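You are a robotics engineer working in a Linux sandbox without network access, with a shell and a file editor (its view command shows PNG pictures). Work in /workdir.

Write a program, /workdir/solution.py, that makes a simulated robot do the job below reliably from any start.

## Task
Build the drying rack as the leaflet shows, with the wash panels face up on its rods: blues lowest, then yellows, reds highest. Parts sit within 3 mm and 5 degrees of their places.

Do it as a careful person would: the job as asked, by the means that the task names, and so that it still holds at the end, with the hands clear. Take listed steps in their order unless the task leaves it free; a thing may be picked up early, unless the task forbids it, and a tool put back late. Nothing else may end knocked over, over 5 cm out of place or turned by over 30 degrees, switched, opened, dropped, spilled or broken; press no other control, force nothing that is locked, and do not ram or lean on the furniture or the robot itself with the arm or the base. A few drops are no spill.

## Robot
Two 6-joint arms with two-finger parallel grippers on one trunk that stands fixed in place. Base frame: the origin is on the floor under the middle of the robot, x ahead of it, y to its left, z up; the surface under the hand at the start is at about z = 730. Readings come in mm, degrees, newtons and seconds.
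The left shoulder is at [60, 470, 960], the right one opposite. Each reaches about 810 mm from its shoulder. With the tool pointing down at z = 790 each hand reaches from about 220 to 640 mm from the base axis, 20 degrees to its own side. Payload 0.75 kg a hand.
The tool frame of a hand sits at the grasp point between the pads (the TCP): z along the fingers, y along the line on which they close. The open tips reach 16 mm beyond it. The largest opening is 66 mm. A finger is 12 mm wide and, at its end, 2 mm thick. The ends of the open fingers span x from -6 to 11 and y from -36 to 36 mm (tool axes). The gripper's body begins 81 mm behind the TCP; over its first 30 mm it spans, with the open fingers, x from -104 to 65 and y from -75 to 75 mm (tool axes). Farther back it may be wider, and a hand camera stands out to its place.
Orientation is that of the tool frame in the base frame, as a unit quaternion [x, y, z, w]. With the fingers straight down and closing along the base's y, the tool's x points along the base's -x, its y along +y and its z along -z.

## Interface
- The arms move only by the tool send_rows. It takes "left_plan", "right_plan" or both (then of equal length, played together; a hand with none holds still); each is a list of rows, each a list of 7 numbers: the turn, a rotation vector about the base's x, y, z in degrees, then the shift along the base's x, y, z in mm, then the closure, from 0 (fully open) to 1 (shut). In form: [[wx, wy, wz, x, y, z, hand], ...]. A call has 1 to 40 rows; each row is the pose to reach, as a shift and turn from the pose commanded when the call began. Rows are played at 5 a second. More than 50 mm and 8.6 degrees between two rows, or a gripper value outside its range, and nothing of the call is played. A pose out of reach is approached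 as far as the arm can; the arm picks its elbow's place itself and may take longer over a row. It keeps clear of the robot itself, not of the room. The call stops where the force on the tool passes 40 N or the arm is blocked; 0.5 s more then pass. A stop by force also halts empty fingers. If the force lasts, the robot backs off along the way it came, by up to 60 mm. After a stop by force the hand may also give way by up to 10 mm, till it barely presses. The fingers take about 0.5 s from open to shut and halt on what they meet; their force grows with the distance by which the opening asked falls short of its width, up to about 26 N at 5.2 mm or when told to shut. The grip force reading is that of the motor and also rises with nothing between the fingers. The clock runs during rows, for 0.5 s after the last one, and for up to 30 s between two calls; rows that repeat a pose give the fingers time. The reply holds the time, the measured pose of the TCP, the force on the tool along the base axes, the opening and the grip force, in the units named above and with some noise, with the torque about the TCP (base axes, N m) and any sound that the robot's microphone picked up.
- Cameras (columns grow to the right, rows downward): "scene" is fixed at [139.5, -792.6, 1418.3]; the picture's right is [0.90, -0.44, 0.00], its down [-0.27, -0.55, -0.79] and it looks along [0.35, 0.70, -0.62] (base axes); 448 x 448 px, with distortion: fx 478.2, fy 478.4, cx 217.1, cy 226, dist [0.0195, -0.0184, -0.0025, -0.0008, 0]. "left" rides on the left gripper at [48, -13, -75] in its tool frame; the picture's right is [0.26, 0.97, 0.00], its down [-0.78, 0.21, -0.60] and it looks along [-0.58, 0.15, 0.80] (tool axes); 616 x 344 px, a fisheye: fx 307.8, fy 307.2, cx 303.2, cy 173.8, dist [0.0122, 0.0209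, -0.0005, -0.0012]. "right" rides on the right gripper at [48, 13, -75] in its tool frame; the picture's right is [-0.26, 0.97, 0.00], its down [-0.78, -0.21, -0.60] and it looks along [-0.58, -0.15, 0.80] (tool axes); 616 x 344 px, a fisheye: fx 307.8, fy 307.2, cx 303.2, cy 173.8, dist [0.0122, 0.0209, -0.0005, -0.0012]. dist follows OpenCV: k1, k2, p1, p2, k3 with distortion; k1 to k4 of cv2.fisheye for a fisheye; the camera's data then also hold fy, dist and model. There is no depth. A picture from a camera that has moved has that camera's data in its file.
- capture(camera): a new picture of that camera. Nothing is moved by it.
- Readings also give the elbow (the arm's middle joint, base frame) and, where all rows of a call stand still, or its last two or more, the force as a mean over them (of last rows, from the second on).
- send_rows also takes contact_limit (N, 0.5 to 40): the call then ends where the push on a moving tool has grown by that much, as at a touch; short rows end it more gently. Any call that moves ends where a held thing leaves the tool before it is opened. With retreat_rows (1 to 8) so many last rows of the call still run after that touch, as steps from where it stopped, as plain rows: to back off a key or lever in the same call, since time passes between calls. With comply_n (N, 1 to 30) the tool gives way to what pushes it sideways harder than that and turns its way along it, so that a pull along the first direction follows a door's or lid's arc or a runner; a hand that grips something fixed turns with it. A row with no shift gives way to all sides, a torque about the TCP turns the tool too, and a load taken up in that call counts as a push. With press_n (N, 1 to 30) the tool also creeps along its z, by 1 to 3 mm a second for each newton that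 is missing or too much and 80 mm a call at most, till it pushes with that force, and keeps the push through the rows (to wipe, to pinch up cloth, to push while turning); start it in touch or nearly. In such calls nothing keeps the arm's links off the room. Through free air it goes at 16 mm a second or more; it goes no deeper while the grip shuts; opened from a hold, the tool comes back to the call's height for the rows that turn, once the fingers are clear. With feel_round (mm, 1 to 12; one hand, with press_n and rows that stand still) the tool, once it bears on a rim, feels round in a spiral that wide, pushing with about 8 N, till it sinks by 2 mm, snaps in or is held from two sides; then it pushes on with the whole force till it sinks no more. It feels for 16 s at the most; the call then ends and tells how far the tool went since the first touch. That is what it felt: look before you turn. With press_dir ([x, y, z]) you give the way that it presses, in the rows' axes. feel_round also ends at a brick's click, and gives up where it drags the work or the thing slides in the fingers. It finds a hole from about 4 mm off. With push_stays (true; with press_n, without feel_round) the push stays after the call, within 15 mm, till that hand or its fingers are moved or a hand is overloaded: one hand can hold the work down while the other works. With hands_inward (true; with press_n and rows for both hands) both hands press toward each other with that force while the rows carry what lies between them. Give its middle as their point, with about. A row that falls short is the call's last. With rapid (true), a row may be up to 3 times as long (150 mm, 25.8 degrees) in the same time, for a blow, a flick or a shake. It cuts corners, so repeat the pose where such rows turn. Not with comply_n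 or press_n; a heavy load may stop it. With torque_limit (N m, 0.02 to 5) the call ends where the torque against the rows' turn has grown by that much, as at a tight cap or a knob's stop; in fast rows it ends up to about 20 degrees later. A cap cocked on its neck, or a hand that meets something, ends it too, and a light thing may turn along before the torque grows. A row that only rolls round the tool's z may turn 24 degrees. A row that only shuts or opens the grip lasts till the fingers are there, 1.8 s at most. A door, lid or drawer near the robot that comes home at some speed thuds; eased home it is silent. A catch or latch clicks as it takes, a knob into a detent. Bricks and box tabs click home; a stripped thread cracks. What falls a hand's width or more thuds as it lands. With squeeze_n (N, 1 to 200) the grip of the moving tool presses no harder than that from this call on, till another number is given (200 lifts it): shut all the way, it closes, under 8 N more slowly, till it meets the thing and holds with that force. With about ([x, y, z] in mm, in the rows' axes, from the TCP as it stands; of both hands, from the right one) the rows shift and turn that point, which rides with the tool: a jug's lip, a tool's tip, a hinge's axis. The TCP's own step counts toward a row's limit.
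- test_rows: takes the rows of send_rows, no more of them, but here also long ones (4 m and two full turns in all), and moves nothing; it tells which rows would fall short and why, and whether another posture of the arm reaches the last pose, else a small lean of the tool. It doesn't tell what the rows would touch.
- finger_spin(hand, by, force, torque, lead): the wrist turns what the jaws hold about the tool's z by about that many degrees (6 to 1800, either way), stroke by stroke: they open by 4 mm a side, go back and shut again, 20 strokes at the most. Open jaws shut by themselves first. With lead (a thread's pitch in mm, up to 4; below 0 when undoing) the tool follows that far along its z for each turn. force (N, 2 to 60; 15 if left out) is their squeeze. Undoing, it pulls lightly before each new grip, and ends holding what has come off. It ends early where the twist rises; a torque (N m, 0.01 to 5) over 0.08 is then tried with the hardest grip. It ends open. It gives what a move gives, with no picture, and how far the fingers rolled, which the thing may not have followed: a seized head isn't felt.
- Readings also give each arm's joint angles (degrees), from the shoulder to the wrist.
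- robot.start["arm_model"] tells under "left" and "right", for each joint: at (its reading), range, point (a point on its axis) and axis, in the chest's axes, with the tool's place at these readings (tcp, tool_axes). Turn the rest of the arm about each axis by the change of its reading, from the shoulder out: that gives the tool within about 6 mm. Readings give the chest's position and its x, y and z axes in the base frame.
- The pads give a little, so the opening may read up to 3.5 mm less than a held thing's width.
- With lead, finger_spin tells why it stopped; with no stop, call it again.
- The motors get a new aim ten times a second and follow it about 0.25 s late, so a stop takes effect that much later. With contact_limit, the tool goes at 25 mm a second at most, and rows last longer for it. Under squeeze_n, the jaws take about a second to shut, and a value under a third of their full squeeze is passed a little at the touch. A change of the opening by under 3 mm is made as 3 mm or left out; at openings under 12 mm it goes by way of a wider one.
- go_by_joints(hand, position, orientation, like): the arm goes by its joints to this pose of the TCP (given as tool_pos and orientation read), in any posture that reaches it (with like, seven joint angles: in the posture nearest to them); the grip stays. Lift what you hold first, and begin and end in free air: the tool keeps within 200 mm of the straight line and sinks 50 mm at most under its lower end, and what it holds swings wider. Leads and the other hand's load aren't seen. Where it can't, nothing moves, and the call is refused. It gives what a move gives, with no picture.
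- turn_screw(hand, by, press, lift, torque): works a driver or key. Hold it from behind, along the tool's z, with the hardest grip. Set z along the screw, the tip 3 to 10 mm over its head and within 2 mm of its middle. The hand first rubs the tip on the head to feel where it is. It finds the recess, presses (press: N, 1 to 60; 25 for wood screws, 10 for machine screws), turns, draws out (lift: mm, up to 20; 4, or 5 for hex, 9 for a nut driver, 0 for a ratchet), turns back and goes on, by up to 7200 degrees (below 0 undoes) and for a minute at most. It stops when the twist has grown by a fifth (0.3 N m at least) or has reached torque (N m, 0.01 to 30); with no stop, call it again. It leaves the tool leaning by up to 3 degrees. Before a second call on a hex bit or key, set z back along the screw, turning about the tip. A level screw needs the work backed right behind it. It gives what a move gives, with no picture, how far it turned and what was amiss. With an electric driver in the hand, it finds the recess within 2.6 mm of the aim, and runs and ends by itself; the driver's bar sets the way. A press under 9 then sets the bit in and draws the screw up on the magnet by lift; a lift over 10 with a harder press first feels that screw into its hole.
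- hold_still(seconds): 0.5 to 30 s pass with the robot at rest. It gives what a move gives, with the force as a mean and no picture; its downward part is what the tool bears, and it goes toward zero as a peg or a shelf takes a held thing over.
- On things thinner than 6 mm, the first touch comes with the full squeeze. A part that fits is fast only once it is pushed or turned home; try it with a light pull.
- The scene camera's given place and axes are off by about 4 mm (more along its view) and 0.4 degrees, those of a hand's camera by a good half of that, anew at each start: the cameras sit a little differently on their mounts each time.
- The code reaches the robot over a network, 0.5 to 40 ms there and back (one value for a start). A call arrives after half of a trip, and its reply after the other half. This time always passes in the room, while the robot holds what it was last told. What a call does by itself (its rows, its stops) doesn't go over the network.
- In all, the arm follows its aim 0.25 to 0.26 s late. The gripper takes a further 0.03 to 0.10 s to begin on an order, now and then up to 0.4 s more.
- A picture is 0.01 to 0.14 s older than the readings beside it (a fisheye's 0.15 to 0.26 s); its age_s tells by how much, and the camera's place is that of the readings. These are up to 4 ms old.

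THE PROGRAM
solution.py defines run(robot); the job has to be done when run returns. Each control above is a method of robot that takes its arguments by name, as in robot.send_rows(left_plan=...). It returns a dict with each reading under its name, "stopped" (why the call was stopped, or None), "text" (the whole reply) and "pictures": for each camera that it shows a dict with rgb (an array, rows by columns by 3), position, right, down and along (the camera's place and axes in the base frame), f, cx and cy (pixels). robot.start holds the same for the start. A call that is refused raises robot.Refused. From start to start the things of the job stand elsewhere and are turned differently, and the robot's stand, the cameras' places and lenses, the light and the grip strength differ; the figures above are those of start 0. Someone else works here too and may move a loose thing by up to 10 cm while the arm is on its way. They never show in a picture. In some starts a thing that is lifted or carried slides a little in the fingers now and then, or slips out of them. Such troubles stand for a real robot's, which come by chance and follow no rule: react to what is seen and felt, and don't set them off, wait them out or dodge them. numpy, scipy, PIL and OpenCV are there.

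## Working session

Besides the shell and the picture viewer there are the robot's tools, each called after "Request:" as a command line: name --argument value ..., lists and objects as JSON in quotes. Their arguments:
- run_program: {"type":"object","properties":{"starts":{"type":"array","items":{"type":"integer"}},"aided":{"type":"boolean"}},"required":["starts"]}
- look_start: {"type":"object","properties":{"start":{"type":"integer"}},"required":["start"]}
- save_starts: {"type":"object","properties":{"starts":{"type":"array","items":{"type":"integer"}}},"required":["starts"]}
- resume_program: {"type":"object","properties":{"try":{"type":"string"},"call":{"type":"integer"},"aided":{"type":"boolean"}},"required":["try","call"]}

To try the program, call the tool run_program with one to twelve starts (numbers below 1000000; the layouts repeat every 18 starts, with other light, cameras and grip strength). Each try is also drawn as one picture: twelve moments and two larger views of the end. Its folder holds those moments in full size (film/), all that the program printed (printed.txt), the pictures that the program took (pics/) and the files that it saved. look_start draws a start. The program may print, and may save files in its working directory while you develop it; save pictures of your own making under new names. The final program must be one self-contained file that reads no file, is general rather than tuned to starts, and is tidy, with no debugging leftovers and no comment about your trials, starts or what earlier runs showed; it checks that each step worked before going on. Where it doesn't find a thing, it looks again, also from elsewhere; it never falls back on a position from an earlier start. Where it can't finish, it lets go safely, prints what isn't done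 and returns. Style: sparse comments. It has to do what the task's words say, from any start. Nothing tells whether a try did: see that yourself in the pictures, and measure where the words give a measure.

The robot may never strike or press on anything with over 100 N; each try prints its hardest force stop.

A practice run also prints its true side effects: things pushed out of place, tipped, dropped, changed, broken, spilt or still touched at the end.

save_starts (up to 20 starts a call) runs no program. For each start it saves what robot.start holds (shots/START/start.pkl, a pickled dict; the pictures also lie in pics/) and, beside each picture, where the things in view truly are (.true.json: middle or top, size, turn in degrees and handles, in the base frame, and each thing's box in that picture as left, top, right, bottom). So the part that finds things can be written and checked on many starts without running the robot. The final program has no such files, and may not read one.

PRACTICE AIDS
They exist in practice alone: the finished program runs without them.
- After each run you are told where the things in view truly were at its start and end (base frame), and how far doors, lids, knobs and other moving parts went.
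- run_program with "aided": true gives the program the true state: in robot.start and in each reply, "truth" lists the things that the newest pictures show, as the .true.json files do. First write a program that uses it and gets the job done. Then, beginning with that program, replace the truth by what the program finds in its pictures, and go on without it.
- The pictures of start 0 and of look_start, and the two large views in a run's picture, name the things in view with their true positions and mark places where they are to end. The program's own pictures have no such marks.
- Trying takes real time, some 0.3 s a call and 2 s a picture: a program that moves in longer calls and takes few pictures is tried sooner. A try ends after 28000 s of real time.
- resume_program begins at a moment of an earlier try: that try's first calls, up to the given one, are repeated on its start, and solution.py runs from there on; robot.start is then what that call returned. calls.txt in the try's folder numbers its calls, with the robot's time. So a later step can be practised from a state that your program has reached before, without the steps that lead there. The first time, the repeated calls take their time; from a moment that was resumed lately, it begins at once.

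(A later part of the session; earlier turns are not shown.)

```bash
cd /workdir; cat s/a_geo.py s/b_kin.py s/c_shapes.py
```

```text
"""Builds the drying rack: looks the table over, then moves one part at a time and checks it."""
import functools
import itertools

import cv2
import numpy as np
from scipy import fft
from scipy.optimize import linear_sum_assignment
from scipy.spatial.transform import Rotation

X, Y, Z = np.eye(3)
DOWN = np.diag([-1.0, 1.0, -1.0])
TABLE_Z = 730.0
norm = np.linalg.norm


# ---------------------------------------------------------------- geometry (mm, degrees)

def rot(vec):
    return Rotation.from_rotvec(vec, degrees=True).as_matrix()


def rotvec(R):
    return Rotation.from_matrix(R).as_rotvec(degrees=True)


def pose(p=(0, 0, 0), R=np.eye(3)):
    T = np.eye(4)
    T[:3, :3], T[:3, 3] = R, p
    return T


def inv(T):
    return pose(-T[:3, :3].T @ T[:3, 3], T[:3, :3].T)


def apply(T, P):
    return np.asarray(P, float) @ np.swapaxes(T[..., :3, :3], -1, -2) + T[..., None, :3, 3]


def unit(v):
    return v / np.maximum(norm(v, axis=-1, keepdims=True), 1e-9)


def angle(a, b):
    return np.degrees(np.arccos(np.clip((unit(a) * unit(b)).sum(-1), -1, 1)))


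def shifted(T, d):
    T = T.copy()
    T[..., :3, 3] += d
    return T


def nudged(T, d):
    """T shifted by d[:3] and turned about its own origin by d[3:], in the outer axes."""
    return pose(T[:3, 3] + d[:3], rot(d[3:]) @ T[:3, :3])


def raised(T, height):
    return shifted(T, Z * height)


def gap(A, B):
    """The nudge that takes B to A."""
    return np.r_[A[:3, 3] - B[:3, 3], rotvec(A[:3, :3] @ B[:3, :3].T)]


def grid(*axes):
    return np.stack(np.meshgrid(*axes, indexing='ij'), -1).reshape(-1, len(axes)).astype(float)


def span(low, high, step):
    return np.linspace(low, high, int(np.ceil(abs(high - low) / step)) + 1)


def wrapped(degrees):
    return (degrees + 180) % 360 - 180


def hand_pose(p, yaw=0, tilt=0, lean=0):
    return pose(p, rot(Z * yaw) @ rot(X * lean) @ rot(-Y * tilt) @ DOWN)


class Chain:
    """Kinematics of one arm, elbow up."""

    def __init__(self, model, chest):
        used = [j for j, axis in enumerate(model['axis']) if np.any(axis)]
        shoulder, elbow, wrist = np.array(model['point'])[used][[1, 2, 4]]
        self.range = np.array(model['range'])[used]
        self.shoulder = shoulder + chest
        self.upper, self.fore, self.hand = norm(elbow - shoulder), norm(wrist - elbow), norm(model['tcp'] - wrist)
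        self.crook = model['at'][used[2]] - angle(elbow - shoulder, wrist - elbow)
        self.reach = self.upper + self.fore

    def links(self, q):
        turn, up, fore, roll, bend, spin = rot(
            [Z * q[0], Y * (q[1] + self.crook), Y * (q[1] + q[2]), Z * q[3], Y * q[4], Z * q[5]])
        fore = turn @ fore
        R = fore @ roll @ bend @ spin
        elbow = self.shoulder + self.upper * (turn @ up)[:, 2]
        wrist = elbow + self.fore * fore[:, 2]
        axes = [Z, turn[:, 1], turn[:, 1], fore[:, 2], fore @ roll[:, 1], R[:, 2]]
        points = [self.shoulder, self.shoulder, elbow, wrist, wrist, wrist]
        return pose(wrist + self.hand * R[:, 2], R), np.array(axes), np.array(points)

    def forward(self, q):
        return self.links(q)[0]

    def jacobian(self, q, at):
        _, axes, points = self.links(q)
        return np.c_[np.radians(np.cross(axes, at - points)), axes].T

    def wrist(self, T):
        return T[..., :3, 3] - self.hand * T[..., :3, 2] - self.shoulder

    def solve(self, T):
        """Joint angles for one pose or many; beyond reach, those of the stretched arm."""
        w, a, b = self.wrist(T), self.upper, self.fore
        d = np.clip(norm(w, axis=-1), 50, self.reach - 0.01)
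        turn = np.arctan2(w[..., 1], w[..., 0])
        slope = np.arctan2(np.hypot(w[..., 0], w[..., 1]), w[..., 2])
        up = slope - np.arccos((a * a + d * d - b * b) / (2 * a * d)) - np.radians(self.crook)
        fore = slope + np.arccos((b * b + d * d - a * a) / (2 * b * d))
        F = Rotation.from_euler('ZY', np.c_[turn.ravel(), fore.ravel()]).as_matrix().reshape(*d.shape, 3, 3)
        R = np.swapaxes(F, -1, -2) @ T[..., :3, :3]
        return np.degrees(np.stack([turn, up, fore - up, np.arctan2(R[..., 1, 2], R[..., 0, 2]),
                                    np.arccos(np.clip(R[..., 2, 2], -1, 1)),
                                    np.arctan2(R[..., 2, 1], -R[..., 2, 0])], -1))


# ---------------------------------------------------------------- shapes: long along x, origin at the bottom (a rod: on its axis)

class Shape:
    """Boxes for hiding and collisions; edge samples (point, tangent, two face normals) for the pictures."""

    def __init__(self, name, boxes, edges=(), rounds=(), pegs=(), step=4.0, tone=0, slop=0.0):
        self.name, self.tone, self.slop, self.rounds = name, tone, slop, list(rounds) + list(pegs)
        self.body = np.array(boxes, float)
        self.boxes = np.array(list(boxes) + [(p - [r, r, 0], q + [r, r, 1.5]) for p, q, r in pegs], float)
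        self.low, self.high = self.body[:, 0].min(0), self.body[:, 1].max(0)
        self.middle, self.radius = (self.low + self.high) / 2, norm(self.high - self.low) / 2 + 6
        self.step = step
        self.samples = np.array([(point, unit(q - p), n1, n2) for p, q, n1, n2 in edges
                                 for point in along(p, q, step)]).reshape(-1, 4, 3)
        point, tangent, n1, n2 = self.samples.transpose(1, 0, 2)
        self.top = np.stack([point, tangent, n1 + n2 - Z])[:, point[:, 2] > self.high[2] - 0.01]
        self.corners = np.array([grid(*box.T) for box in self.boxes])

    def skin(self):
        return np.vstack([box_points(*box, 9) for box in self.boxes])

    def outline(self, eye):
        """Points, tangents and outward directions (zero at creases) of the edges that face the eye."""
        point, tangent, n1, n2 = self.samples.transpose(1, 0, 2)
        front1, front2 = ((eye - point) * n1).sum(1) > 0, ((eye - point) * n2).sum(1) > 0
        found = [np.stack([point, tangent, (n1 + n2) * (front1 != front2)[:, None]], 1)[front1 | front2]]
        for p, q, r in self.rounds:
            axis = unit(q - p)
            view = eye - p - axis * ((eye - p) @ axis)
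            sine = min(r / (norm(view) + 1e-6), 0.99)
            points = along(p, q, self.step)
            for side in (-1, 1):
                out = unit(view) * sine + side * np.cross(axis, unit(view)) * np.sqrt(1 - sine ** 2)
                found.append(np.stack(np.broadcast_arrays(points + r * out, axis, out), 1))
        return np.vstack(found).transpose(1, 0, 2)


def along(p, q, step):
    n = max(1, round(norm(q - p) / step))
    return p + (q - p) * ((np.arange(n) + 0.8) / (n + 0.6))[:, None]


def box_points(low, high, step):
    points = grid(*[span(a, b, step) for a, b in zip(low, high)])
    return points[((points == low) | (points == high)).any(1)]


def prism_edges(profile, half):
    """Edges of an anticlockwise x-z profile drawn out along y."""
    corners = np.insert(np.array(profile, float), 1, 0, axis=1)
    ends = np.roll(corners, -1, 0)
    normals = unit(np.cross(Y, ends - corners))
    edges = [(p + side * half * Y, q + side * half * Y, n, side * Y)
             for p, q, n in zip(corners, ends, normals) for side in (-1, 1)]
    return edges + [(p - half * Y, p + half * Y, n, m) for p, n, m in zip(corners, normals, np.roll(normals, 1, 0))]


def ring_edges(centre, axis, radius, count):
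    spoke = unit(np.cross(axis, Y))
    corners = [centre + radius * rot(axis * a) @ spoke for a in np.linspace(0, 360, count + 1)]
    return [(p, q, axis, unit(p + q - 2 * centre)) for p, q in zip(corners, corners[1:])]


def block(name, x, y, z, feet=0, marks=(), **more):
    edges = prism_edges([(-x, feet), (x, feet), (x, z), (-x, z)], y)
    return Shape(name, [((-x, -y, 0), (x, y, z))], edges + list(marks), **more)


def peg(x, y, z):
    return np.array([x, y, z]), np.array([x, y, z + PEG_HEIGHT - 1.5]), 4.0


def side_shape():
    top, floor, inner, outer = SIDE_HEIGHT, SIDE_HEIGHT - NOTCH_DEPTH, NOTCH_X - 5.5, NOTCH_X + 5.5
    right = [(65, 0), (65, top), (outer, top), (outer, floor), (inner, floor), (inner, top)]
    boxes = [((-65, -8, 0), (65, 8, floor))]
    boxes += [((a, -8, floor - 1), (b, 8, top)) for a, b in ((-65, -outer), (-inner, inner), (outer, 65))]
    return Shape('side', boxes, prism_edges(right + [(-x, z) for x, z in right[::-1]], 8),
                 pegs=[peg(x, 0, top) for x in (-PEG_X, PEG_X)])


def rod_shape():
    ends = [X * x for x in (-106, 106)]
    rims = ring_edges(ends[0], -X, 4.7, 10) + ring_edges(ends[1], X, 4.7, 10)
    return Shape('rod', [((-106, -4.3, -4.3), (106, 4.3, 4.3))], rims, rounds=[(*ends, 4.4)], slop=0.9)


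def panel_shape():
    paint = np.insert([(-54.5, -22.4), (45.5, -22.4), (45.5, 22.4), (-54.5, 22.4)], 2, PANEL_HEIGHT, axis=1)
    return block('panel', 58, 26, PANEL_HEIGHT, marks=[(p, q, Z, Z) for p, q in zip(paint, np.roll(paint, -1, 0))])


MAT_HEIGHT, BASE_HEIGHT, SIDE_HEIGHT, CAP_HEIGHT, PANEL_HEIGHT, PEG_HEIGHT = 12.0, 17.5, 36.0, 18.0, 3.0, 10.0
PEG_X, NOTCH_X, NOTCH_DEPTH, ROD_RADIUS, STACK_Y, PANEL_Y = 52.0, 28.0, 11.0, 5.0, 90.0, 36.0
MAT_Z = TABLE_Z + MAT_HEIGHT
MAT = block('mat', 164, 429, MAT_HEIGHT, step=10, tone=-1)
BASE = block('base', 70, 110, BASE_HEIGHT, feet=2, step=5, tone=1,
             pegs=[peg(x, y, BASE_HEIGHT) for x in (-PEG_X, PEG_X) for y in (-STACK_Y, STACK_Y)])
SIDE, ROD, PANEL, CAP = side_shape(), rod_shape(), panel_shape(), block('cap', 65, 8, CAP_HEIGHT)
LEAFLET_WIDTH, LEAFLET_LEAN = 420, 22.0
LEAFLET = Shape('leaflet', [((np.tan(np.radians(LEAFLET_LEAN)) * z - 12, -LEAFLET_WIDTH / 2 - 15, 0), (240, LEAFLET_WIDTH / 2 + 15, z))
                            for z in range(20, 300, 20)])
# What rods and panels first lie on, and how high it holds them.
STANDS = {ROD: (Shape('cradles', [((x - 7, -11, -11), (x + 7, 11, 0)) for x in (-80, 80)]), 6.5),
          PANEL: (Shape('bars', [((x - 5, -28, -10), (x + 5, 28, 0)) for x in (-38, 38)]), 10.0)}

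# Cross-sections of a finger: z, x from, x to, and y from, y to beyond half the opening.
FINGER = np.array([(16.5, -2.5, 8.5, 0, 2), (-30, -19, 19, 3, 22.5), (-45, -25, 24, 4, 27.5),
                   (-58, -29, 30, 4.5, 30.5), (-76, -29, 29, 4.5, 32)])


def finger_points(opening, step, grow=0.0):
    """Points round each cross-section: finger, section, point, xyz."""
    z = span(FINGER[0, 0], FINGER[-1, 0], step)
    x0, x1, y0, y1 = [np.interp(-z, -FINGER[:, 0], FINGER[:, k])[:, None] + grow * (-1) ** k for k in range(1, 5)]
    u, v = np.array([p for p in grid(span(0, 1, 0.2), span(0, 1, 0.34)) if 0 in p or 1 in p]).T
    points = np.stack(np.broadcast_arrays(x0 + u * (x1 - x0), opening / 2 + y0 + v * (y1 - y0), z[:, None] + grow), -1)
    return np.stack([points, points * [1, -1, 1]])


@functools.lru_cache(None)
def hand_points(opening):
    fingers = finger_points(opening, 8).reshape(-1, 3)
    fingers = fingers[np.unique(np.round(fingers / [7, 5, 1]), axis=0, return_index=True)[1]]
    tips = grid([-2.5, 3, 8.5], np.outer([-1, 1], [opening / 2, opening / 2 + 2]).ravel(), [TIP[2]])
    return np.vstack([tips, fingers, HAND_SKIN])


TIP, LENS, SIGHT = np.array([(3, 0, 16.5), (48, -13, -75), (-0.58, 0, 0.81)])
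HAND = np.array([((-30, -76, -110), (30, 76, -72)), ((40, -25, -93), (66, 25, -69)),
                 ((-112, -22, -150), (-40, 22, -89)), ((-45, -45, -230), (45, 45, -110))], float)
HAND_SKIN = np.vstack([box_points(*box, step) for box, step in zip(HAND, (15, 13, 20, 30))])
```

```bash
cd /workdir; cat s/d_view.py
```

```text
# ---------------------------------------------------------------- pictures

# Doubt about a pose, along and about x, y and z.
LEVEL, RESTING = (3, 3, 0.05, 0.05, 0.05, 3), (2, 2, 0.4, 0.3, 0.3, 1.5)
FREE, HELD = (4, 4, 3, 3, 3, 3), (3, 0.3, 3, 0.5, 3, 0.5)


class Thing:
    """Something on the table, on the base or in a hand, whose pose the pictures refine."""

    def __init__(self, shape, T, doubt=LEVEL):
        self.shape, self.local, self.doubt = shape, T, doubt
        self.offset = np.zeros(6)
        self.holder = self.colour = None
        self.since = 0

    @property
    def T(self):
        return self.holder.T @ self.local if self.holder else self.local

    @property
    def middle(self):
        return apply(self.T, self.shape.middle)[0]

    def set(self, T, holder=None):
        self.local, self.holder, self.offset = inv(holder.T) @ T if holder else T, holder, np.zeros(6)

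    def nudge(self, d):
        self.local = nudged(self.local, d)


class View:
    """One picture of a hand camera, with the arm's posture."""

    def __init__(self, arm, picture, number):
        self.arm, self.q, self.number = arm, arm.q, number
        self.f, self.c = np.array([picture['f'], picture['fy']]), np.array([picture['cx'], picture['cy']])
        self.dist = picture['dist']
        axes = rot(rotvec(np.stack([picture['right'], picture['down'], picture['along']], 1)))
        self.mount = inv(arm.chain.forward(self.q)) @ pose(picture['position'], axes)
        self.slack, self.offset, self.doubt = np.zeros(6), np.zeros(6), np.repeat([0.4, 0.12], 3)
        image = cv2.GaussianBlur(picture['rgb'].astype(np.float32), (0, 0), 0.8)
        self.image = (image * 256).astype(np.uint16)
        self.size = np.array(image.shape[1::-1])
        self.clear = np.ones(image.shape[:2], np.uint8)
        lens = inv(self.mount @ arm.mount_error())
        for finger in finger_points(arm.opening, 3, grow=arm.blur):
            for piece in np.concatenate([finger[1:], finger[:-1]], 1):
                seen = apply(lens, piece)
                if seen[:, 2].max() > 0:
                    cv2.fillConvexPoly(self.clear, cv2.convexHull(self.project(seen).astype(np.int32)), 0)

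    def nudge(self, d):
        self.slack = self.slack + d

    def tool(self):
        return nudged(self.arm.calibrated(self.q), self.slack)

    def camera(self):
        return self.tool() @ self.mount @ self.arm.mount_error()

    def project(self, P):
        r = np.hypot(P[..., 0], P[..., 1]) + 1e-9
        a = np.arctan2(r, P[..., 2])
        b, k = np.minimum(a * a, 2.5), self.dist
        return P[..., :2] * (a * (1 + b * (k[0] + b * (k[1] + b * (k[2] + b * k[3])))) / r)[..., None] * self.f + self.c

    def pixel(self, uv):
        u = np.clip(uv + 0.5, 0, self.size - 1).astype(np.intp)
        return u[..., 1], u[..., 0]

    def shows(self, uv):
        return ((uv > 2) & (uv < self.size - 3)).all(-1) & (self.clear[self.pixel(uv)] > 0)

    def sample(self, uv):
        uv = uv.astype(np.float32)
        return cv2.remap(self.image, uv, None, cv2.INTER_LINEAR, borderMode=cv2.BORDER_REPLICATE).astype(np.float32) / 256

    def match(self, uv, normal, reach, tone=0):
        """Distance along each normal to the likeliest edge (NaN for none); tone asks for a light or dark inside."""
        step = max(0.5, reach / 10)
        s = np.arange(-reach - 2 * step, reach + 2.01 * step, step)
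        line = uv[:, None] + normal[:, None] * s[:, None]
        profile = sum(self.sample(line + k * normal[:, None, ::-1] * [1, -1]) for k in (-1.5, 0, 1.5)) / 3
        change = profile[:, 2:] - profile[:, :-2]
        slope = np.maximum(-tone * change.sum(2), 0) if tone else norm(change, axis=2)
        before, here, after = slope[:, :-2], slope[:, 1:-1], slope[:, 2:]
        peak = (here >= before) & (here > after) & (here > 2 + 0.02 * profile[:, 2:-2].max(2))
        peak &= self.shows(line[:, 2:-2])
        score = peak * here ** (1.0 if tone else 0.5) * np.exp(-(s[2:-2] / reach) ** 2)
        best = np.arange(len(uv)), score.argmax(1)
        bend = np.minimum(before[best] - 2 * here[best] + after[best], -1e-6)
        distance = s[2:-2][best[1]] + step * (before[best] - after[best]) / (2 * bend)
        return np.where(score[best] > 0, distance, np.nan)


class Edges:
    """The edges of a thing that a view should show."""

    def __init__(self, view, thing, others, top_only=False):
        self.view, self.thing = view, thing
        camera, T = view.camera(), placed(thing, view)
        eye, lens = camera[:3, 3], inv(camera)
        point, tangent, out = thing.shape.top if top_only else thing.shape.outline(apply(inv(T), eye)[0])
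        point, tangent, out = apply(T, point), tangent @ T[:3, :3].T, out @ T[:3, :3].T
        keep = view.shows(view.project(apply(lens, point)))
        keep[keep] = ~hidden(view, eye, point[keep], {thing, *others})
        self.point, seen = point[keep], apply(lens, point[keep])
        self.uv = view.project(seen)
        self.flow = np.stack([view.project(seen + 0.1 * axis) - self.uv for axis in camera[:3, :3]], 2) * 10
        self.normal = unit(np.einsum('nij,nj->ni', self.flow, tangent[keep]))[:, ::-1] * [1, -1]
        self.pull = np.einsum('ni,nij->nj', self.normal, self.flow)
        # Close to the lens, distances count in larger units than pixels.
        scale = np.where((self.pull * out[keep]).sum(1) < 0, -1, 1) * np.maximum(norm(self.pull, axis=1) / 2.8, 1)
        self.normal, self.pull = self.normal * scale[:, None], self.pull / scale[:, None]
        self.lengthwise = np.abs(tangent[keep] @ T[:3, 0]) > 0.9
        self.slop = thing.shape.slop * np.median(norm(self.pull, axis=1)) if len(self) else 0

    def __len__(self):
        return len(self.point)

    def jacobian(self, origin):
        """Pixels along the normals for a nudge of the thing about the origin."""
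        return np.c_[self.pull, np.radians(np.cross(self.point - origin, self.pull))]


def placed(thing, view):
    return view.tool() @ thing.local if thing.holder is view.arm else thing.T


def hidden(view, eye, points, things):
    covered = np.zeros(len(points), bool)
    rays = points - eye
    length = (rays * rays).sum(1)
    for thing in things:
        if thing.since > view.number:
            continue
        T = placed(thing, view)
        middle = T[:3, :3] @ thing.shape.middle + T[:3, 3] - eye
        share = np.clip(rays @ middle / length, 0, 1)
        near = np.flatnonzero(norm(rays * share[:, None] - middle, axis=1) < thing.shape.radius)
        if len(near):
            inset = np.array([1, -1])[:, None] * (0.2 if thing.shape is not MAT else 1.5)
            cuts = (thing.shape.body + inset - (eye - T[:3, 3]) @ T[:3, :3]) / (rays[near] @ T[:3, :3] + 1e-9)[:, None, None]
            enter, leave = cuts.min(2).max(2), cuts.max(2).min(2)
            covered[near] |= ((enter < leave) & (enter < 1) & (leave > 0)).any(1)
    return covered


def in_sight(view, thing):
    camera = view.camera()
    middle = apply(inv(camera) @ placed(thing, view), thing.shape.middle)[0]
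    distance = norm(middle)
    return (thing.since <= view.number and distance < 330 + thing.shape.radius
            and (distance < thing.shape.radius or angle(middle, Z) < 66 + np.degrees(np.arcsin(thing.shape.radius / distance))))


def adjust(unknowns, views, things, others, reaches):
    """Fits the unknowns (arms, views, things) to the things' edges in the views, with a narrowing reach in pixels."""
    pairs = [(view, thing) for view in views for thing in things if in_sight(view, thing)]
    prior = np.diag(np.concatenate([u.doubt for u in unknowns]) ** -2.0)
    ends = np.cumsum([len(u.offset) for u in unknowns])
    slot = {u: np.arange(end - len(u.offset), end) for u, end in zip(unknowns, ends)}
    for reach in reaches:
        information, push = prior.copy(), -prior @ np.concatenate([u.offset for u in unknowns])
        for view, thing in pairs:
            tone = thing.shape.tone * (reach > 6)
            edges = Edges(view, thing, others, top_only=bool(tone))
            blocks = [(slot[u], J) for u, J in sensitivities(edges) if u in slot] if len(edges) > 5 else []
            if not blocks:
                continue
            distance = view.match(edges.uv, edges.normal, reach + edges.slop, tone)
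            good, scale = np.isfinite(distance), max(0.6, reach / 4) + edges.slop
            weight = 1 / (scale ** 2 + distance[good] ** 2) / (1 + good.sum() / 30)
            index, J = np.concatenate([b[0] for b in blocks]), np.hstack([b[1][good] for b in blocks])
            information[np.ix_(index, index)] += (J.T * weight) @ J
            push[index] += (J.T * weight) @ distance[good]
        step = np.linalg.solve(information, push)
        for u in unknowns:
            u.nudge(step[slot[u]])
            u.offset = u.offset + step[slot[u]]


def sensitivities(edges):
    view, thing, arm = edges.view, edges.thing, edges.view.arm
    tool, camera = view.tool(), view.camera()
    own = edges.jacobian(placed(thing, view)[:3, 3])
    if thing.holder is arm:
        return [(thing, own @ np.kron(np.eye(2), tool[:3, :3]))]
    hand = -edges.jacobian(tool[:3, 3])
    joints = hand @ arm.chain.jacobian(view.q + arm.error[:6], tool[:3, 3] - arm.error[6:9])
    mount = -edges.jacobian(camera[:3, 3]) @ np.kron(np.eye(2), camera[:3, :3])
    blocks = [(view, hand), (arm, np.c_[joints, hand[:, :3], mount])]
    if thing.holder:
        below = thing.holder.T
        return blocks + [(thing, own @ np.kron(np.eye(2), below[:3, :3])), (thing.holder, edges.jacobian(below[:3, 3]))]
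    return blocks + [(thing, own)]


def support(thing, views, others):
    """The shares of a thing's lengthwise and crosswise edges that the views bear out, and how many they show."""
    hits, counts = np.zeros(2), np.zeros(2)
    for edges in (Edges(view, thing, others) for view in views if in_sight(view, thing)):
        if len(edges):
            hit = np.abs(edges.view.match(edges.uv, edges.normal, 2.5 + edges.slop)) < 1.1 + edges.slop
            hits += hit[edges.lengthwise].sum(), hit[~edges.lengthwise].sum()
            counts += edges.lengthwise.sum(), (~edges.lengthwise).sum()
    return (hits + 1) / (counts + 2), counts
```

```bash
cd /workdir; cat s/e_find.py s/f_arm.py s/g_plan.py
```

```text
# ---------------------------------------------------------------- finding things

AREA = np.array([(150.0, -660.0), (860.0, 740.0)])
UPRIGHT, LYING = np.eye(3), rot(X * 90)
# How a top looks from above: weight of its edges, then brightness + j saturation inside and around it.
LOOKS = {BASE: (0.2, 1 - 2j, -1 - 2j), MAT: (1, -1j, 1j), PANEL: (1, 0.5 + 0.25j, -0.4),
         SIDE: (1, 0.3 + 0.3j, -0.3), CAP: (1, -0.3 + 0.6j, 0), ROD: (1, 0.6 - 0.6j, -0.6)}


def line_map(image):
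    """Thin lines as complex numbers of their doubled direction, about equally strong whatever their contrast."""
    doubled = -((cv2.Sobel(image, cv2.CV_32F, 1, 0) - 1j * cv2.Sobel(image, cv2.CV_32F, 0, 1)) ** 2).sum(2)
    strength = np.sqrt(np.abs(doubled)) / (30 + image.max(2))
    ridge = np.maximum(strength - cv2.GaussianBlur(strength, (0, 0), 1.5), 0)
    lines = doubled / (np.abs(doubled) + 1e-6) * ridge ** 2 / (ridge ** 2 + 0.15 ** 2)
    return cv2.GaussianBlur(lines.real, (0, 0), 0.8) + 1j * cv2.GaussianBlur(lines.imag, (0, 0), 0.8)


def overlay(views, plane, xs, ys, known):
    """Lines and colours of all views, laid over each other on a plane, without the known things."""
    total = np.zeros((3, len(xs), len(ys)), np.complex64)
    for view in views:
        camera = view.camera()
        *foot, drop = apply(inv(plane), camera[:3, 3])[0]
        i, j = (slice(*np.searchsorted(axis, at + max(1.6 * drop, 300) * np.array([-1, 1]))) for axis, at in zip((xs, ys), foot))
        points = apply(plane, np.stack(np.broadcast_arrays(xs[i, None], ys[j], 0), -1))
        if min(points.shape) < 3 or drop < 30:
            continue
        seen = apply(inv(camera), points)
        uv = view.project(seen)
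        shown = view.shows(uv)
        shown[shown] = ~hidden(view, camera[:3, 3], points[shown] * 1.05 - camera[:3, 3] * 0.05, known)
        weight = cv2.erode(shown.astype(np.float32), None) * drop ** 2 * 4e4 / (seen * seen).sum(-1) ** 2
        patch = view.sample(uv)
        bright = patch.max(2) + 1
        colour = bright / 255 - 0.5 + 1j * (0.7 - patch.min(2) / bright)
        total[:, i, j] += weight * np.stack([line_map(patch), colour, np.ones_like(colour)])
    return total[:2] / (total[2].real + 0.08)


def pattern(shape, R, top, cell):
    """Points and weights of the top of a shape that rests turned by R."""
    point, tangent, out = (a @ R.T for a in shape.outline(R.T @ (Z * 1e5 + [1, 1, 0])))
    keep = (np.abs(point[:, 2] - top) < 1) & (np.abs(tangent[:, 2]) < 0.1)
    point, tangent, out = point[keep, :2], tangent[keep] @ [1, 1j, 0], unit(out[keep, :2])
    rim = out.any(1)
    edge, inner, outer = LOOKS[shape]
    inset = {BASE: 20, PANEL: 8}.get(shape, 2 * cell)
    bands = np.vstack([point[rim] - inset * out[rim], point[rim] + inset * out[rim]])
    return ((point @ [1, 1j], -edge * tangent ** 2 / len(point)),
            (bands @ [1, 1j], np.repeat([inner, outer], rim.sum()) / rim.sum()))


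def proposals(shape, R, floor, views, count, area=AREA, cell=5.0, known=()):
    """The likeliest level poses of a shape turned by R and resting at that height, best first, with their scores."""
    heights = shape.body.reshape(-1, 3) @ R[2] if shape is not ROD else np.array([-ROD_RADIUS, 0])
    maps = overlay(views, pose(Z * (floor + np.ptp(heights))), *(np.arange(*ends, cell) for ends in area.T), known)
    size = [fft.next_fast_len(n + 30) for n in maps.shape[1:]]
    spectra, patterns = fft.fft2(maps, size), pattern(shape, R, heights.max(), cell)
    best, best_yaw = np.full(size, -9, np.float32), np.zeros(size, np.float32)
    whole = 180 if R is UPRIGHT and shape is not PANEL else 360
    for yaw in np.arange(-90, whole - 90, min(3, 100 * cell / shape.radius)):
        turn, kernels = np.exp(1j * np.radians(yaw)), np.zeros_like(spectra)
        for kernel, (points, weights), factor in zip(kernels, patterns, (turn ** 2, 1)):
            cells = np.round(points * turn / cell)
            np.add.at(kernel, (cells.real.astype(int) % size[0], cells.imag.astype(int) % size[1]), weights * factor)
        score = fft.ifft2((spectra * fft.fft2(kernels).conj()).sum(0)).real
        best_yaw[score > best] = yaw
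        best = np.maximum(best, score)
    peaks = np.argwhere(best == cv2.dilate(best, np.ones((9, 9))))
    peaks = peaks[np.argsort(-best[tuple(peaks.T)])[:count]]
    return [(best[i, j], pose((*area[0] + [i * cell, j * cell], floor - heights.min()), rot(Z * best_yaw[i, j]) @ R))
            for i, j in peaks]


def fit(thing, starts, doubt, views, others, reaches=(6, 4, 3, 2)):
    """Fits a thing from each of the starts (in its holder's frame) and keeps the best, the first at a tie."""
    results = []
    for start in starts:
        thing.local, thing.offset, thing.doubt = start, np.zeros(6), doubt
        adjust([thing], views, [thing], others, reaches)
        shares = support(thing, views, others)[0]
        results.append((shares.mean() + 0.04 * (not results), thing.local, shares))
    _, thing.local, shares = max(results, key=lambda result: result[0])
    thing.offset = np.zeros(6)
    return shares


def tilts(T, shape):
    """Starts for a thing that may lean on something."""
    centre = pose(shape.middle)
    return [raised(T @ centre @ pose(R=rot([roll, pitch, 0])) @ inv(centre), dz)
            for roll, pitch, dz in [(0, 0, 0), (0, 0, 6), (0, 0, -6), (13, 0, 0), (-13, 0, 0), (0, 6, 0), (0, -6, 0)]]


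def paint_hue(panel, views, others):
    """The hue of a panel's wash, from its least bleached pictures."""
    points, colours = apply(panel.T, grid(span(-45, 35, 10), span(-15, 15, 10), [PANEL_HEIGHT])), []
    for view in views:
        if in_sight(view, panel):
            camera = view.camera()
            uv = view.project(apply(inv(camera), points))
            colours += list(view.sample(uv[None])[0][view.shows(uv) & ~hidden(view, camera[:3, 3], points, others)])
    colours = np.array(sorted(colours, key=sum) or [np.zeros(3)])
    return cv2.cvtColor(colours[:len(colours) // 2 + 1].mean(0, dtype=np.float32)[None, None], cv2.COLOR_RGB2HSV)[0, 0, 0]


# ---------------------------------------------------------------- the arms

WIDE = 66.0
LAG = np.array([0.25, 0.55, 0.45, 0.15, 0.2, 0.15])
SWING = np.array([1.0, 2.5, 2.0, 1.2, 1.2, 1.2])
PRESS_LEAD = 8.0


class Halted(Exception):
    """A move was stopped before its end."""

    def __init__(self, arm, reason):
        super().__init__(reason)
        self.arm = arm


class Arm:
    """One arm. All poses are true ones: the readings as corrected by the pictures."""

    def __init__(self, robot, name, side):
        self.robot, self.name, self.side = robot, name, side
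        self.chain = Chain(robot.start['arm_model'][name], robot.start['chest position'])
        # Errors of the six joints, of the shoulder's place and of the camera's mount.
        self.error, self.offset = np.zeros(15), np.zeros(15)
        self.doubt = np.repeat([1, 2.5, 4, 2, 0.25], [3, 3, 2, 4, 3])
        self.slack, self.blur, self.asked = np.zeros(6), 3.0, WIDE
        self.load = self.grasp = None
        self.note(robot.start)
        self.restart()

    def note(self, reply):
        R = Rotation.from_quat(reply[self.name + '_orientation']).as_matrix()
        self.q = self.chain.solve(pose(reply[self.name + '_tool_pos'], R))
        self.opening = reply[self.name + '_opening']

    def nudge(self, d):
        self.error = self.error + d

    def calibrated(self, q):
        return shifted(self.chain.forward(q + self.error[:6]), self.error[6:9])

    def mount_error(self):
        return pose(self.error[9:12], rot(self.error[12:]))

    def pose_at(self, q):
        return nudged(self.calibrated(q), self.slack)

    @property
    def T(self):
        return self.pose_at(self.q)

    @property
    def meant(self):
        return self.pose_at(self.goal)

    def joints(self, T):
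        T = shifted(T, -self.slack[:3] - self.error[6:9])
        T[..., :3, :3] = rot(-self.slack[3:]) @ T[..., :3, :3]
        return self.chain.solve(T) - self.error[:6]

    def strain(self, T):
        """The cost of holding the tool at these poses; infinite out of reach."""
        q, stretch = self.joints(T), norm(self.chain.wrist(shifted(T, -self.error[6:9])), axis=-1)
        room = np.minimum(q - self.chain.range[:, 0], self.chain.range[:, 1] - q).min(-1)
        fine = (room > 3) & (stretch < self.chain.reach - 8) & (stretch > 230) & (q[..., 4] > 12)
        cost = (np.maximum(stretch - 540, 0) / 32) ** 2 + (angle(T[..., :3, 2], -Z) / 25) ** 2
        return np.where(fine, cost + np.abs(q[..., 5] / 130) ** 3 + (q[..., 3] / 90) ** 2, np.inf)

    def within_reach(self, T):
        wrist = self.chain.wrist(shifted(T, -self.error[6:9]))
        spare = np.sqrt((self.chain.reach - 10) ** 2 - wrist[2] ** 2) - norm(wrist[:2])
        return shifted(T, unit(wrist * [1, 1, 0]) * min(spare, 0))

    def line(self, A, B, step):
        d = gap(B, A)
        count = int(max(norm(d[:3]), 5 * norm(d[3:])) / step) + 1
        return [self.joints(nudged(A, d * (k + 1) / count)) for k in range(count)]

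    def arc(self, a, b, step):
        coarse = [self.chain.forward(q) for q in np.linspace(a, b, 7)]
        d = np.array([gap(A, B) for A, B in zip(coarse, coarse[1:])])
        length = 6 * max(norm(d[:, :3], axis=1).max(), 5 * norm(d[:, 3:], axis=1).max())
        return list(np.linspace(a, b, int(max(length, 4 * np.abs(b - a).max()) / step) + 2)[1:])

    def play(self, path, **options):
        """Goes through the joint targets, leading each joint by its friction."""
        aims, origin = [], self.aim
        for q in path:
            self.way = np.where(np.abs(q - self.goal) > 0.01, np.sign(q - self.goal), self.way)
            last, self.goal, self.aim = self.aim, q, nudged(self.chain.forward(q + LAG * self.way), self.bias)
            step = gap(self.aim, last)
            count = int(max(norm(step[:3]) / 48, norm(step[3:]) / 8.3)) + 1
            aims += [nudged(last, step * (k + 1) / count) for k in range(count)]
        for start in range(0, len(aims), 40):
            rows = [[*np.roll(gap(aim, origin), 3).tolist(), 1 - self.asked / WIDE] for aim in aims[start:start + 40]]
            reply = self.robot.send_rows(**{self.name + '_plan': rows}, **options)
            self.note(reply)
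            origin = aims[start + len(rows) - 1]
            if reply['stopped']:
                self.restart()
                raise Halted(self, reply['stopped'])

    def restart(self):
        """Takes the command to be where the arm is."""
        self.goal, self.aim, self.way, self.bias = self.q, self.chain.forward(self.q), np.zeros(6), np.zeros(6)

    def learn(self, share=1.0):
        """After a move through free air: leads the next ones by what this one missed, and returns that."""
        miss = gap(self.meant, self.T)
        self.bias = np.clip(self.bias + share * miss, -25, 25)
        return miss

    def slide(self, T, step):
        self.play(self.line(self.meant, T, step) + [self.joints(T)])

    def settle(self, T, tolerance):
        """Comes down to a pose with every joint sliding, again and again until they happen to stick close to it."""
        q = self.joints(T)
        travel = q - self.joints(raised(T, 15))
        start = q - np.where(travel < -0.01, -1, 1) * np.maximum(np.abs(travel), SWING)
        for attempt in range(10):
            self.play(self.arc(self.goal, start, 15) + list(np.linspace(start, q, 7)) + [q] * 2)
            miss = self.learn(1 / min(attempt + 1, 3))
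            log('  settle', miss)  # dev
            if norm(miss * [1, 1, 0.35, 0.5, 0.5, 1]) < tolerance * (1 + attempt / 8):
                break

    def press(self, force):
        """Sinks until the tool bears with this force."""
        start = self.T
        self.play([self.goal] * 14, press_n=force, press_dir=[0, 0, -1])
        sunk = start[2, 3] - self.T[2, 3]
        self.goal = self.joints(raised(self.meant, -sunk))
        self.aim = raised(self.aim, -sunk - PRESS_LEAD)

    def grip(self, opening, rows=3, **options):
        self.asked = float(np.clip(opening, 0, WIDE))
        self.play([self.goal] * rows, **options)


# ---------------------------------------------------------------- planning

class Terrain:
    """The height of all that stands on the table, grown by a row of margins."""
    CELL = 2.0
    # Margin beside and above things, and the cost of breaking it. The last is the one for travel.
    MARGINS = np.array([(0, 0, np.inf), (3, 0, 12), (5, 2.5, 3), (10, 5, 1), (20, 18, 0.2)])

    def __init__(self, things):
        height = np.full(((AREA[1] - AREA[0]) / self.CELL).astype(int), TABLE_Z, np.float32)
        boxes = [corners for thing in things for corners in apply(thing.T, thing.shape.corners)]
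        for corners in sorted(boxes, key=lambda corners: corners[:, 2].max()):
            cells = np.round(((corners[:, :2] - AREA[0]) / self.CELL - 0.5) * 16).astype(np.int32)
            cv2.fillConvexPoly(height, cv2.convexHull(cells[:, ::-1].copy()), corners[:, 2].max(), shift=4)
        discs = [cv2.getStructuringElement(cv2.MORPH_ELLIPSE, (2 * int(r / self.CELL) + 1,) * 2) for r in self.MARGINS[:, 0]]
        self.maps = np.dstack([cv2.dilate(height, disc) + np.float32(lift) for disc, lift in zip(discs, self.MARGINS[:, 1])])
        self.maps[..., -1] = np.maximum(self.maps[..., -1], MAT_Z + SIDE_HEIGHT + PEG_HEIGHT + 6)

    def under(self, points):
        cells = np.clip((points[..., :2] - AREA[0]) / self.CELL, 0, np.array(self.maps.shape[:2]) - 1).astype(np.intp)
        return self.maps[cells[..., 0], cells[..., 1]]

    def room(self, T, points):
        """How far the points clear each margin, for each pose."""
        found = [np.zeros((0, len(self.MARGINS)))]
        for start in range(0, len(T), 200):
            at = apply(T[start:start + 200], points)
            found.append((at[..., 2:] - self.under(at)).min(1))
        return np.vstack(found)

    def cost(self, T, points):
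        return np.where(self.room(T, points) < 0, self.MARGINS[:, 2], 0).max(1)


class Grasp:
    """A pose of the tool in a part's frame, with the finger tips `bite` past the point of contact."""

    def __init__(self, R, contact, bite, width, opening, cost, seats=True):
        self.pose = pose(contact, R) @ pose(Z * bite - TIP)
        self.width, self.opening, self.cost, self.seats = width, opening, cost, seats


@functools.cache
def grasps(shape):
    """Across the thickness, with an offset and a tilt; a side also by its middle tooth, which lets it be stood up."""
    # Width, height of the contact, offsets, and openings and bites with their costs.
    width, z, offsets, openings, bites = {
        SIDE: (16, 27, (0, 14, 45), {38: 0, 26: 1.5}, {9: 0}),
        CAP: (16, 11, (0, 20, 40), {38: 0, 26: 1.5}, {7: 0}),
        ROD: (10, 0, (0, 25, 50), {28: 0}, {6.5: 0, 3: 3}),
        PANEL: (52, 1.5, (0, 14, 49), {WIDE: 0, 60: 2}, {6.5: 0, 1.0: 5})}[shape]
    found = [Grasp(rot(Y * tilt) @ DOWN, (x, 0, z), bite, width, opening, (x / 25) ** 2 + openings[opening] + bites[bite])
             for x, tilt, opening, bite in itertools.product({*offsets, *np.negative(offsets)}, (0, 12, -12, 22, -22, -32, -42),
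                                                             openings, bites)]
    if shape is PANEL:
        found += [Grasp(rot(Z * 180) @ DOWN, (0, 0, z), bite, width, WIDE, 1 + bites[bite]) for bite in bites]
    if shape is SIDE:
        found += [Grasp(rot(X * roll) @ rot(Z * 90) @ DOWN, (0, 0, 31.5), 4, 45, 50, 7, seats=False)
                  for roll in (0, 25, -25, 38, -38, 45, -45, 52, -52)]
    return [grasp for grasp in found if not inside(apply(inv(grasp.pose), shape.skin), HAND, 6).any()]


def inside(points, boxes, margin):
    return ((points[:, None] > boxes[:, 0] - margin) & (points[:, None] < boxes[:, 1] + margin)).all(2).any(1)


@functools.cache
def symmetries(shape):
    yaws, rolls = (0,) if shape is PANEL else (0, 180), (0, 12, -12, 24, -24) if shape is ROD else (0,)
    return np.array([pose(R=rot(Z * yaw) @ rot(X * roll)) for yaw in yaws for roll in rolls])


def awkwardness(arm, T, opening, terrain):
    """The cost of these tool poses, and of coming straight down to them."""
    cost = np.maximum(arm.strain(T), arm.strain(raised(T, 30)))
    fine = cost < 20
    cost[fine] += terrain.cost(T[fine], hand_points(opening))
    return np.where(fine, cost, np.inf)


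class Plan:
    """The cheapest ways to bring a part to its goal: at once, or by way of berths and the other hand.

    With no goal, any berth will do.
    """

    def __init__(self, arms, shape, goal, berths, terrain):
        self.shape, self.terrain = shape, terrain
        self.holds = list(itertools.product(arms, grasps(shape)))
        self.places, penalties = map(np.array, zip(*([] if goal is None else [(goal, 0)]) + berths))
        self.is_goal = (np.arange(len(penalties)) == 0) & (goal is not None)
        self.own = np.array([grasp.cost + 4 for _, grasp in self.holds])
        costs = self.costs(self.places, terrain).min(1)
        costs[np.ix_(self.is_goal, [not grasp.seats for _, grasp in self.holds])] = np.inf
        self.remaining = np.where(self.is_goal | (goal is None), penalties, np.inf)
        for _ in range(3):
            self.onward = (costs + self.remaining[:, None]).min(0)
            self.remaining = np.minimum(self.remaining, (costs + self.own + self.onward).min(1) + penalties)

    def costs(self, poses, terrain):
        """By pose, symmetry and hold."""
        alike = poses[:, None] @ symmetries(self.shape)
        return np.stack([awkwardness(arm, alike @ grasp.pose, grasp.opening, terrain) for arm, grasp in self.holds], -1)

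    def pick(self, T, terrain, avoid):
        """The cost of the whole way for a part at T, and the arm, the grasp and the symmetry to begin with."""
        total = self.costs(T[None], terrain)[0] + self.own + self.onward + [avoid.count(hold) * 4 for hold in self.holds]
        s, h = np.unravel_index(total.argmin(), total.shape)
        return total[s, h], *self.holds[h], symmetries(self.shape)[s]

    def put(self, arm):
        """The remaining cost for the part in this hand, where it goes next, and whether that is the goal."""
        alike = self.places[:, None] @ symmetries(self.shape)
        total = awkwardness(arm, alike @ inv(arm.load.local), arm.grasp.opening, self.terrain) + self.remaining[:, None]
        total[self.is_goal] += 0 if arm.grasp.seats else np.inf
        p, s = np.unravel_index(total.argmin(), total.shape)
        return total[p, s], alike[p, s], self.is_goal[p]
```

```bash
cd /workdir; cat s/h_table.py
```

```text
# ---------------------------------------------------------------- what is where

PARTS = {PANEL: 6, SIDE: 6, CAP: 2, ROD: 6}
HUES = {'ultramarine': 238, 'phthalo': 196, 'gamboge': 43, 'lemon': 58, 'scarlet': 4, 'rose': 340}
# How a part may rest: its turn, and the height that it rests at.
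RESTS = {PANEL: [(UPRIGHT, MAT_Z + STANDS[PANEL][1]), (UPRIGHT, MAT_Z), (UPRIGHT, TABLE_Z)],
         ROD: [(UPRIGHT, MAT_Z + STANDS[ROD][1]), (UPRIGHT, MAT_Z), (UPRIGHT, TABLE_Z)],
         SIDE: [(UPRIGHT, MAT_Z), (UPRIGHT, TABLE_Z), (LYING, TABLE_Z), (LYING, MAT_Z)],
         CAP: [(UPRIGHT, MAT_Z), (UPRIGHT, TABLE_Z)]}


class Table:
    """The things on the table, as the hand cameras have shown them."""

    def __init__(self, arms):
        self.arms, self.things, self.fixtures, self.stands = arms, [], [], []
        self.mat = self.base = None
        self.pictures = 0

    def picture(self, arm):
        self.pictures += 1
        return View(arm, arm.robot.capture(camera=arm.name)['pictures'][arm.name], self.pictures)

    def parts(self, shape):
        return [thing for thing in self.things if thing.shape is shape]

    def area(self):
        """The mat and the table around it, whose near edge is close to the mat's."""
        corners = apply(self.mat.T, MAT.corners[0])[:, :2]
        return np.array([corners.min(0) - [45, 220], corners.max(0) + [190, 220]])

    def terrain(self, without=None):
        return Terrain([thing for thing in self.things + self.fixtures
                        if thing is not without and thing.holder not in self.arms])

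    def calibrate(self, views):
        """Finds the base and the mat, and with them the errors of both arms."""
        for _, T in proposals(BASE, UPRIGHT, MAT_Z, views, 3):
            for arm in self.arms:
                arm.error, arm.offset = np.zeros(15), np.zeros(15)
            base = Thing(BASE, T, (30, 30, 0.05, 0.05, 0.05, 10))
            adjust(self.arms + [base], views, [base], [], (45, 35, 25, 18, 12, 8))
            mat = Thing(MAT, proposals(MAT, UPRIGHT, TABLE_Z, views, 1)[0][1], (30, 30, 0.01, 0.001, 0.001, 5))
            adjust(self.arms + [base, mat], views, [base, mat], [base], (20, 15, 12, 8, 8, 5, 4, 3, 3, 2, 2))
            shares = [support(thing, views, [base])[0].mean() for thing in (base, mat)]
            log('calibrate', 100 * np.array(shares))  # dev
            if min(shares) > 0.55:
                self.mat, self.base, self.things = mat, base, [mat, base]
                return True
        return False

    def find_leaflet(self, views):
        """It leans behind the mat, on the plane where the print of all views comes to match."""
        def ink(foot, half):
            ys = np.arange(-half, half, 3.0)
            lines = overlay(views, foot @ pose(R=rot(Y * (LEAFLET_LEAN - 90))), np.arange(0, 150, 3.0), ys, self.things)[0]
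            amount = np.convolve((np.abs(lines) ** 2).mean(0), np.ones(LEAFLET_WIDTH // 3), 'same')
            return amount.max(), foot @ pose(Y * ys[amount.argmax()])

        foot = ink(self.mat.T @ pose(X * (MAT.high[0] + 60)), 700)[1]
        for shift, turn in ((15, 0), (0, 4), (5, 0), (0, 1.5)):
            tries = [ink(foot @ pose(X * k * shift, rot(Z * k * turn)), 270) for k in range(-3, 4)]
            foot = max(tries, key=lambda entry: entry[0])[1]
        self.fixtures.append(Thing(LEAFLET, foot))

    def align(self, view):
        """Lays a new view onto the known things, and follows the base, which slides easily."""
        self.base.doubt, self.base.offset = (2, 2, 0.05, 0.02, 0.02, 1), np.zeros(6)
        adjust([view, self.base], [view], [thing for thing in self.things if thing.holder not in self.arms],
               self.things, (7, 5, 4, 3, 2, 2))
        view.arm.slack = view.slack

    def find_base(self, views):
        rack = [self.base] + [thing for thing in self.things if thing.holder is self.base]
        before = self.base.local
        for T in [before] + [T for _, T in proposals(BASE, UPRIGHT, MAT_Z, views, 4, self.area())]:
            self.base.local, self.base.doubt, self.base.offset = T, (10, 10, 0.05, 0.02, 0.02, 5), np.zeros(6)
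            adjust([self.base], views, rack, self.things, (16, 11, 8, 5, 4, 3, 2, 2))
            if borne_out(self.base, views, self.things):
                return True
        self.base.local = before
        return False

    def on_rack(self, part):
        return inside(apply(inv(self.base.T) @ part.T, part.shape.skin), BASE.body + [[0, 0, 0], [0, 0, 300]], 3).any()

    def rests(self, shape, area):
        """How a part may lie there after a fall: on any face, on anything broad enough."""
        heights = self.terrain().under(grid(*(span(*ends, 3) for ends in area.T)))[:, 0]
        floors, counts = np.unique(np.round(heights[heights < MAT_Z + 150] / 3) * 3, return_counts=True)
        turns = (UPRIGHT, LYING) if shape is SIDE else (UPRIGHT,)
        return RESTS[shape] + [(R, floor) for floor in floors[(counts > 50) & (floors > MAT_Z + 3)] for R in turns]

    def refine(self, views):
        for thing in self.things:
            thing.offset = np.zeros(6)
        adjust(self.arms + self.things + views, views, self.things, self.things, (4, 3, 2, 2))

    def name_panels(self, views):
        panels = [panel for panel in self.parts(PANEL) if panel.colour is None]
        names = [name for name in HUES if name not in [panel.colour for panel in self.parts(PANEL)]]
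        hues = np.array([paint_hue(panel, views, self.things) for panel in panels])
        misfit = wrapped(hues[:, None] - np.array([HUES[name] for name in names])) ** 2
        for i, j in zip(*linear_sum_assignment(misfit)):
            panels[i].colour = names[j]
            log('panel', names[j], hues[i], panels[i].middle)  # dev

    def note_stands(self):
        for shape, (stand, height) in STANDS.items():
            for part in self.parts(shape):
                if abs(part.T[2, 3] - ROD_RADIUS * (shape is ROD) - MAT_Z - height) < 2:
                    self.fixtures.append(Thing(stand, part.T))
                    self.stands.append((shape, part.T))

    def overlaps(self, thing):
        points = apply(thing.T, thing.shape.skin)
        return any(inside(apply(inv(other.T), points), other.shape.body + [[1], [-1]], 0).mean() > 0.06
                   or norm(other.middle - thing.middle) < 8 for other in self.things[1:])

    def find(self, shape, views, area, rests, leaning):
        """Adds the missing parts of a shape that the views show; returns the likely places of others."""
        wanted, found = PARTS[shape] - len(self.parts(shape)), []
        for R, floor in rests if wanted else []:
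            for score, T in proposals(shape, R, floor, views, wanted + 2, area, 2.0, self.things[1:]):
                thing = Thing(shape, T)
                thing.since = views[0].number
                if not self.overlaps(thing):
                    shares = self.fit_found(thing, views, leaning)
                    found.append((shares.mean() + score * (1.5 if shape is ROD else 0.3), thing, shares, score))
        doubtful = []
        for _, thing, shares, score in sorted(found, key=lambda entry: -entry[0]):
            if len(self.parts(shape)) < PARTS[shape] and not self.overlaps(thing):
                log('  found', shape.name, 100 * shares, 100 * score, thing.middle, rotvec(thing.T[:3, :3]), certain(shape, shares, score))  # dev
                if certain(shape, shares, score):
                    self.things.append(thing)
                else:
                    doubtful.append(thing.middle)
        return doubtful if len(self.parts(shape)) < PARTS[shape] else []

    def fit_found(self, thing, views, leaning):
        starts = [thing.T, thing.T @ pose(R=rot(Z * 180))] if thing.shape is PANEL else [thing.T]
        shares = fit(thing, sorted(starts, key=lambda T: -T[0, 0]), LEVEL, views, self.things)
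        if leaning and 0.3 < shares.mean() < 0.72:
            level = thing.local
            tilted = fit(thing, tilts(level, thing.shape), FREE, views, self.things, (8, 6, 4, 3, 2, 2))
            if tilted.mean() > shares.mean() + 0.1:
                return tilted
            thing.local, thing.doubt = level, LEVEL
        return shares

    def find_all(self, views, area):
        """The plain cases first, so that they no longer hide the hard ones."""
        for shape in PARTS:
            self.find(shape, views, area, RESTS[shape][:1], False)
        return [place for shape in PARTS for place in self.find(shape, views, area, RESTS[shape], True)[:2]]

    def berths(self, shape, terrain, on_base):
        """Free places to put a part down between two grips, each with a penalty."""
        spots = grid(span(-140, 140, 14), span(-400, 400, 16), range(0, 180, 15) if shape is not PANEL else range(-60, 61, 15))
        poses = np.tile(np.eye(4), (len(spots), 1, 1))
        poses[:, :3, :3], poses[:, :2, 3] = rot(spots[:, 2:] * Z), spots[:, :2]
        poses = raised(self.mat.T @ poses, MAT_HEIGHT + ROD_RADIUS * (shape is ROD))
        poses = poses[np.argsort(np.abs(poses[:, 1, 3]) + np.random.default_rng(0).uniform(0, 330, len(poses)))]
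        sole = grid(span(shape.low[0], shape.high[0], 10), span(shape.low[1], shape.high[1], 10), [0])
        ground = terrain.under(apply(poses, sole))
        floor = ground[..., 0].max(1)
        free = (ground[..., 0].min(1) > floor - 1) & (ground[..., 3].max(1) < floor + Terrain.MARGINS[3, 1] + 1)
        free &= (np.abs(floor - MAT_Z) < 1) | (np.abs(floor - MAT_Z - BASE_HEIGHT) < 1) & (shape is SIDE and on_base)
        poses = raised(poses[free], (floor[free] - MAT_Z)[:, None])[:300]
        vacant = [T for kind, T in self.stands if kind is shape and terrain.under(apply(T, sole))[:, 0].max() < T[2, 3] + 2]
        return [(T, 3 if shape in STANDS else 0) for T in poses] + [(T, 0) for T in vacant]


def borne_out(thing, views, others):
    """Whether the views show a thing where it is thought to be; None if they show too little of it."""
    shares, counts = support(thing, views, others)
    return None if counts.sum() < 25 else bool(shares[counts > 12].min() > 0.4 and shares @ counts > 0.52 * counts.sum())


def certain(shape, shares, score):
    """Whether edges and colours leave no doubt that a thing is there."""
    if shape is ROD:
        return shares[0] > 0.58 and shares[1] > 0.4 and score > 0.7
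    return shares.min() > 0.53 and shares.mean() > (0.6 if shape is PANEL else 0.66) and score > 0.25
```

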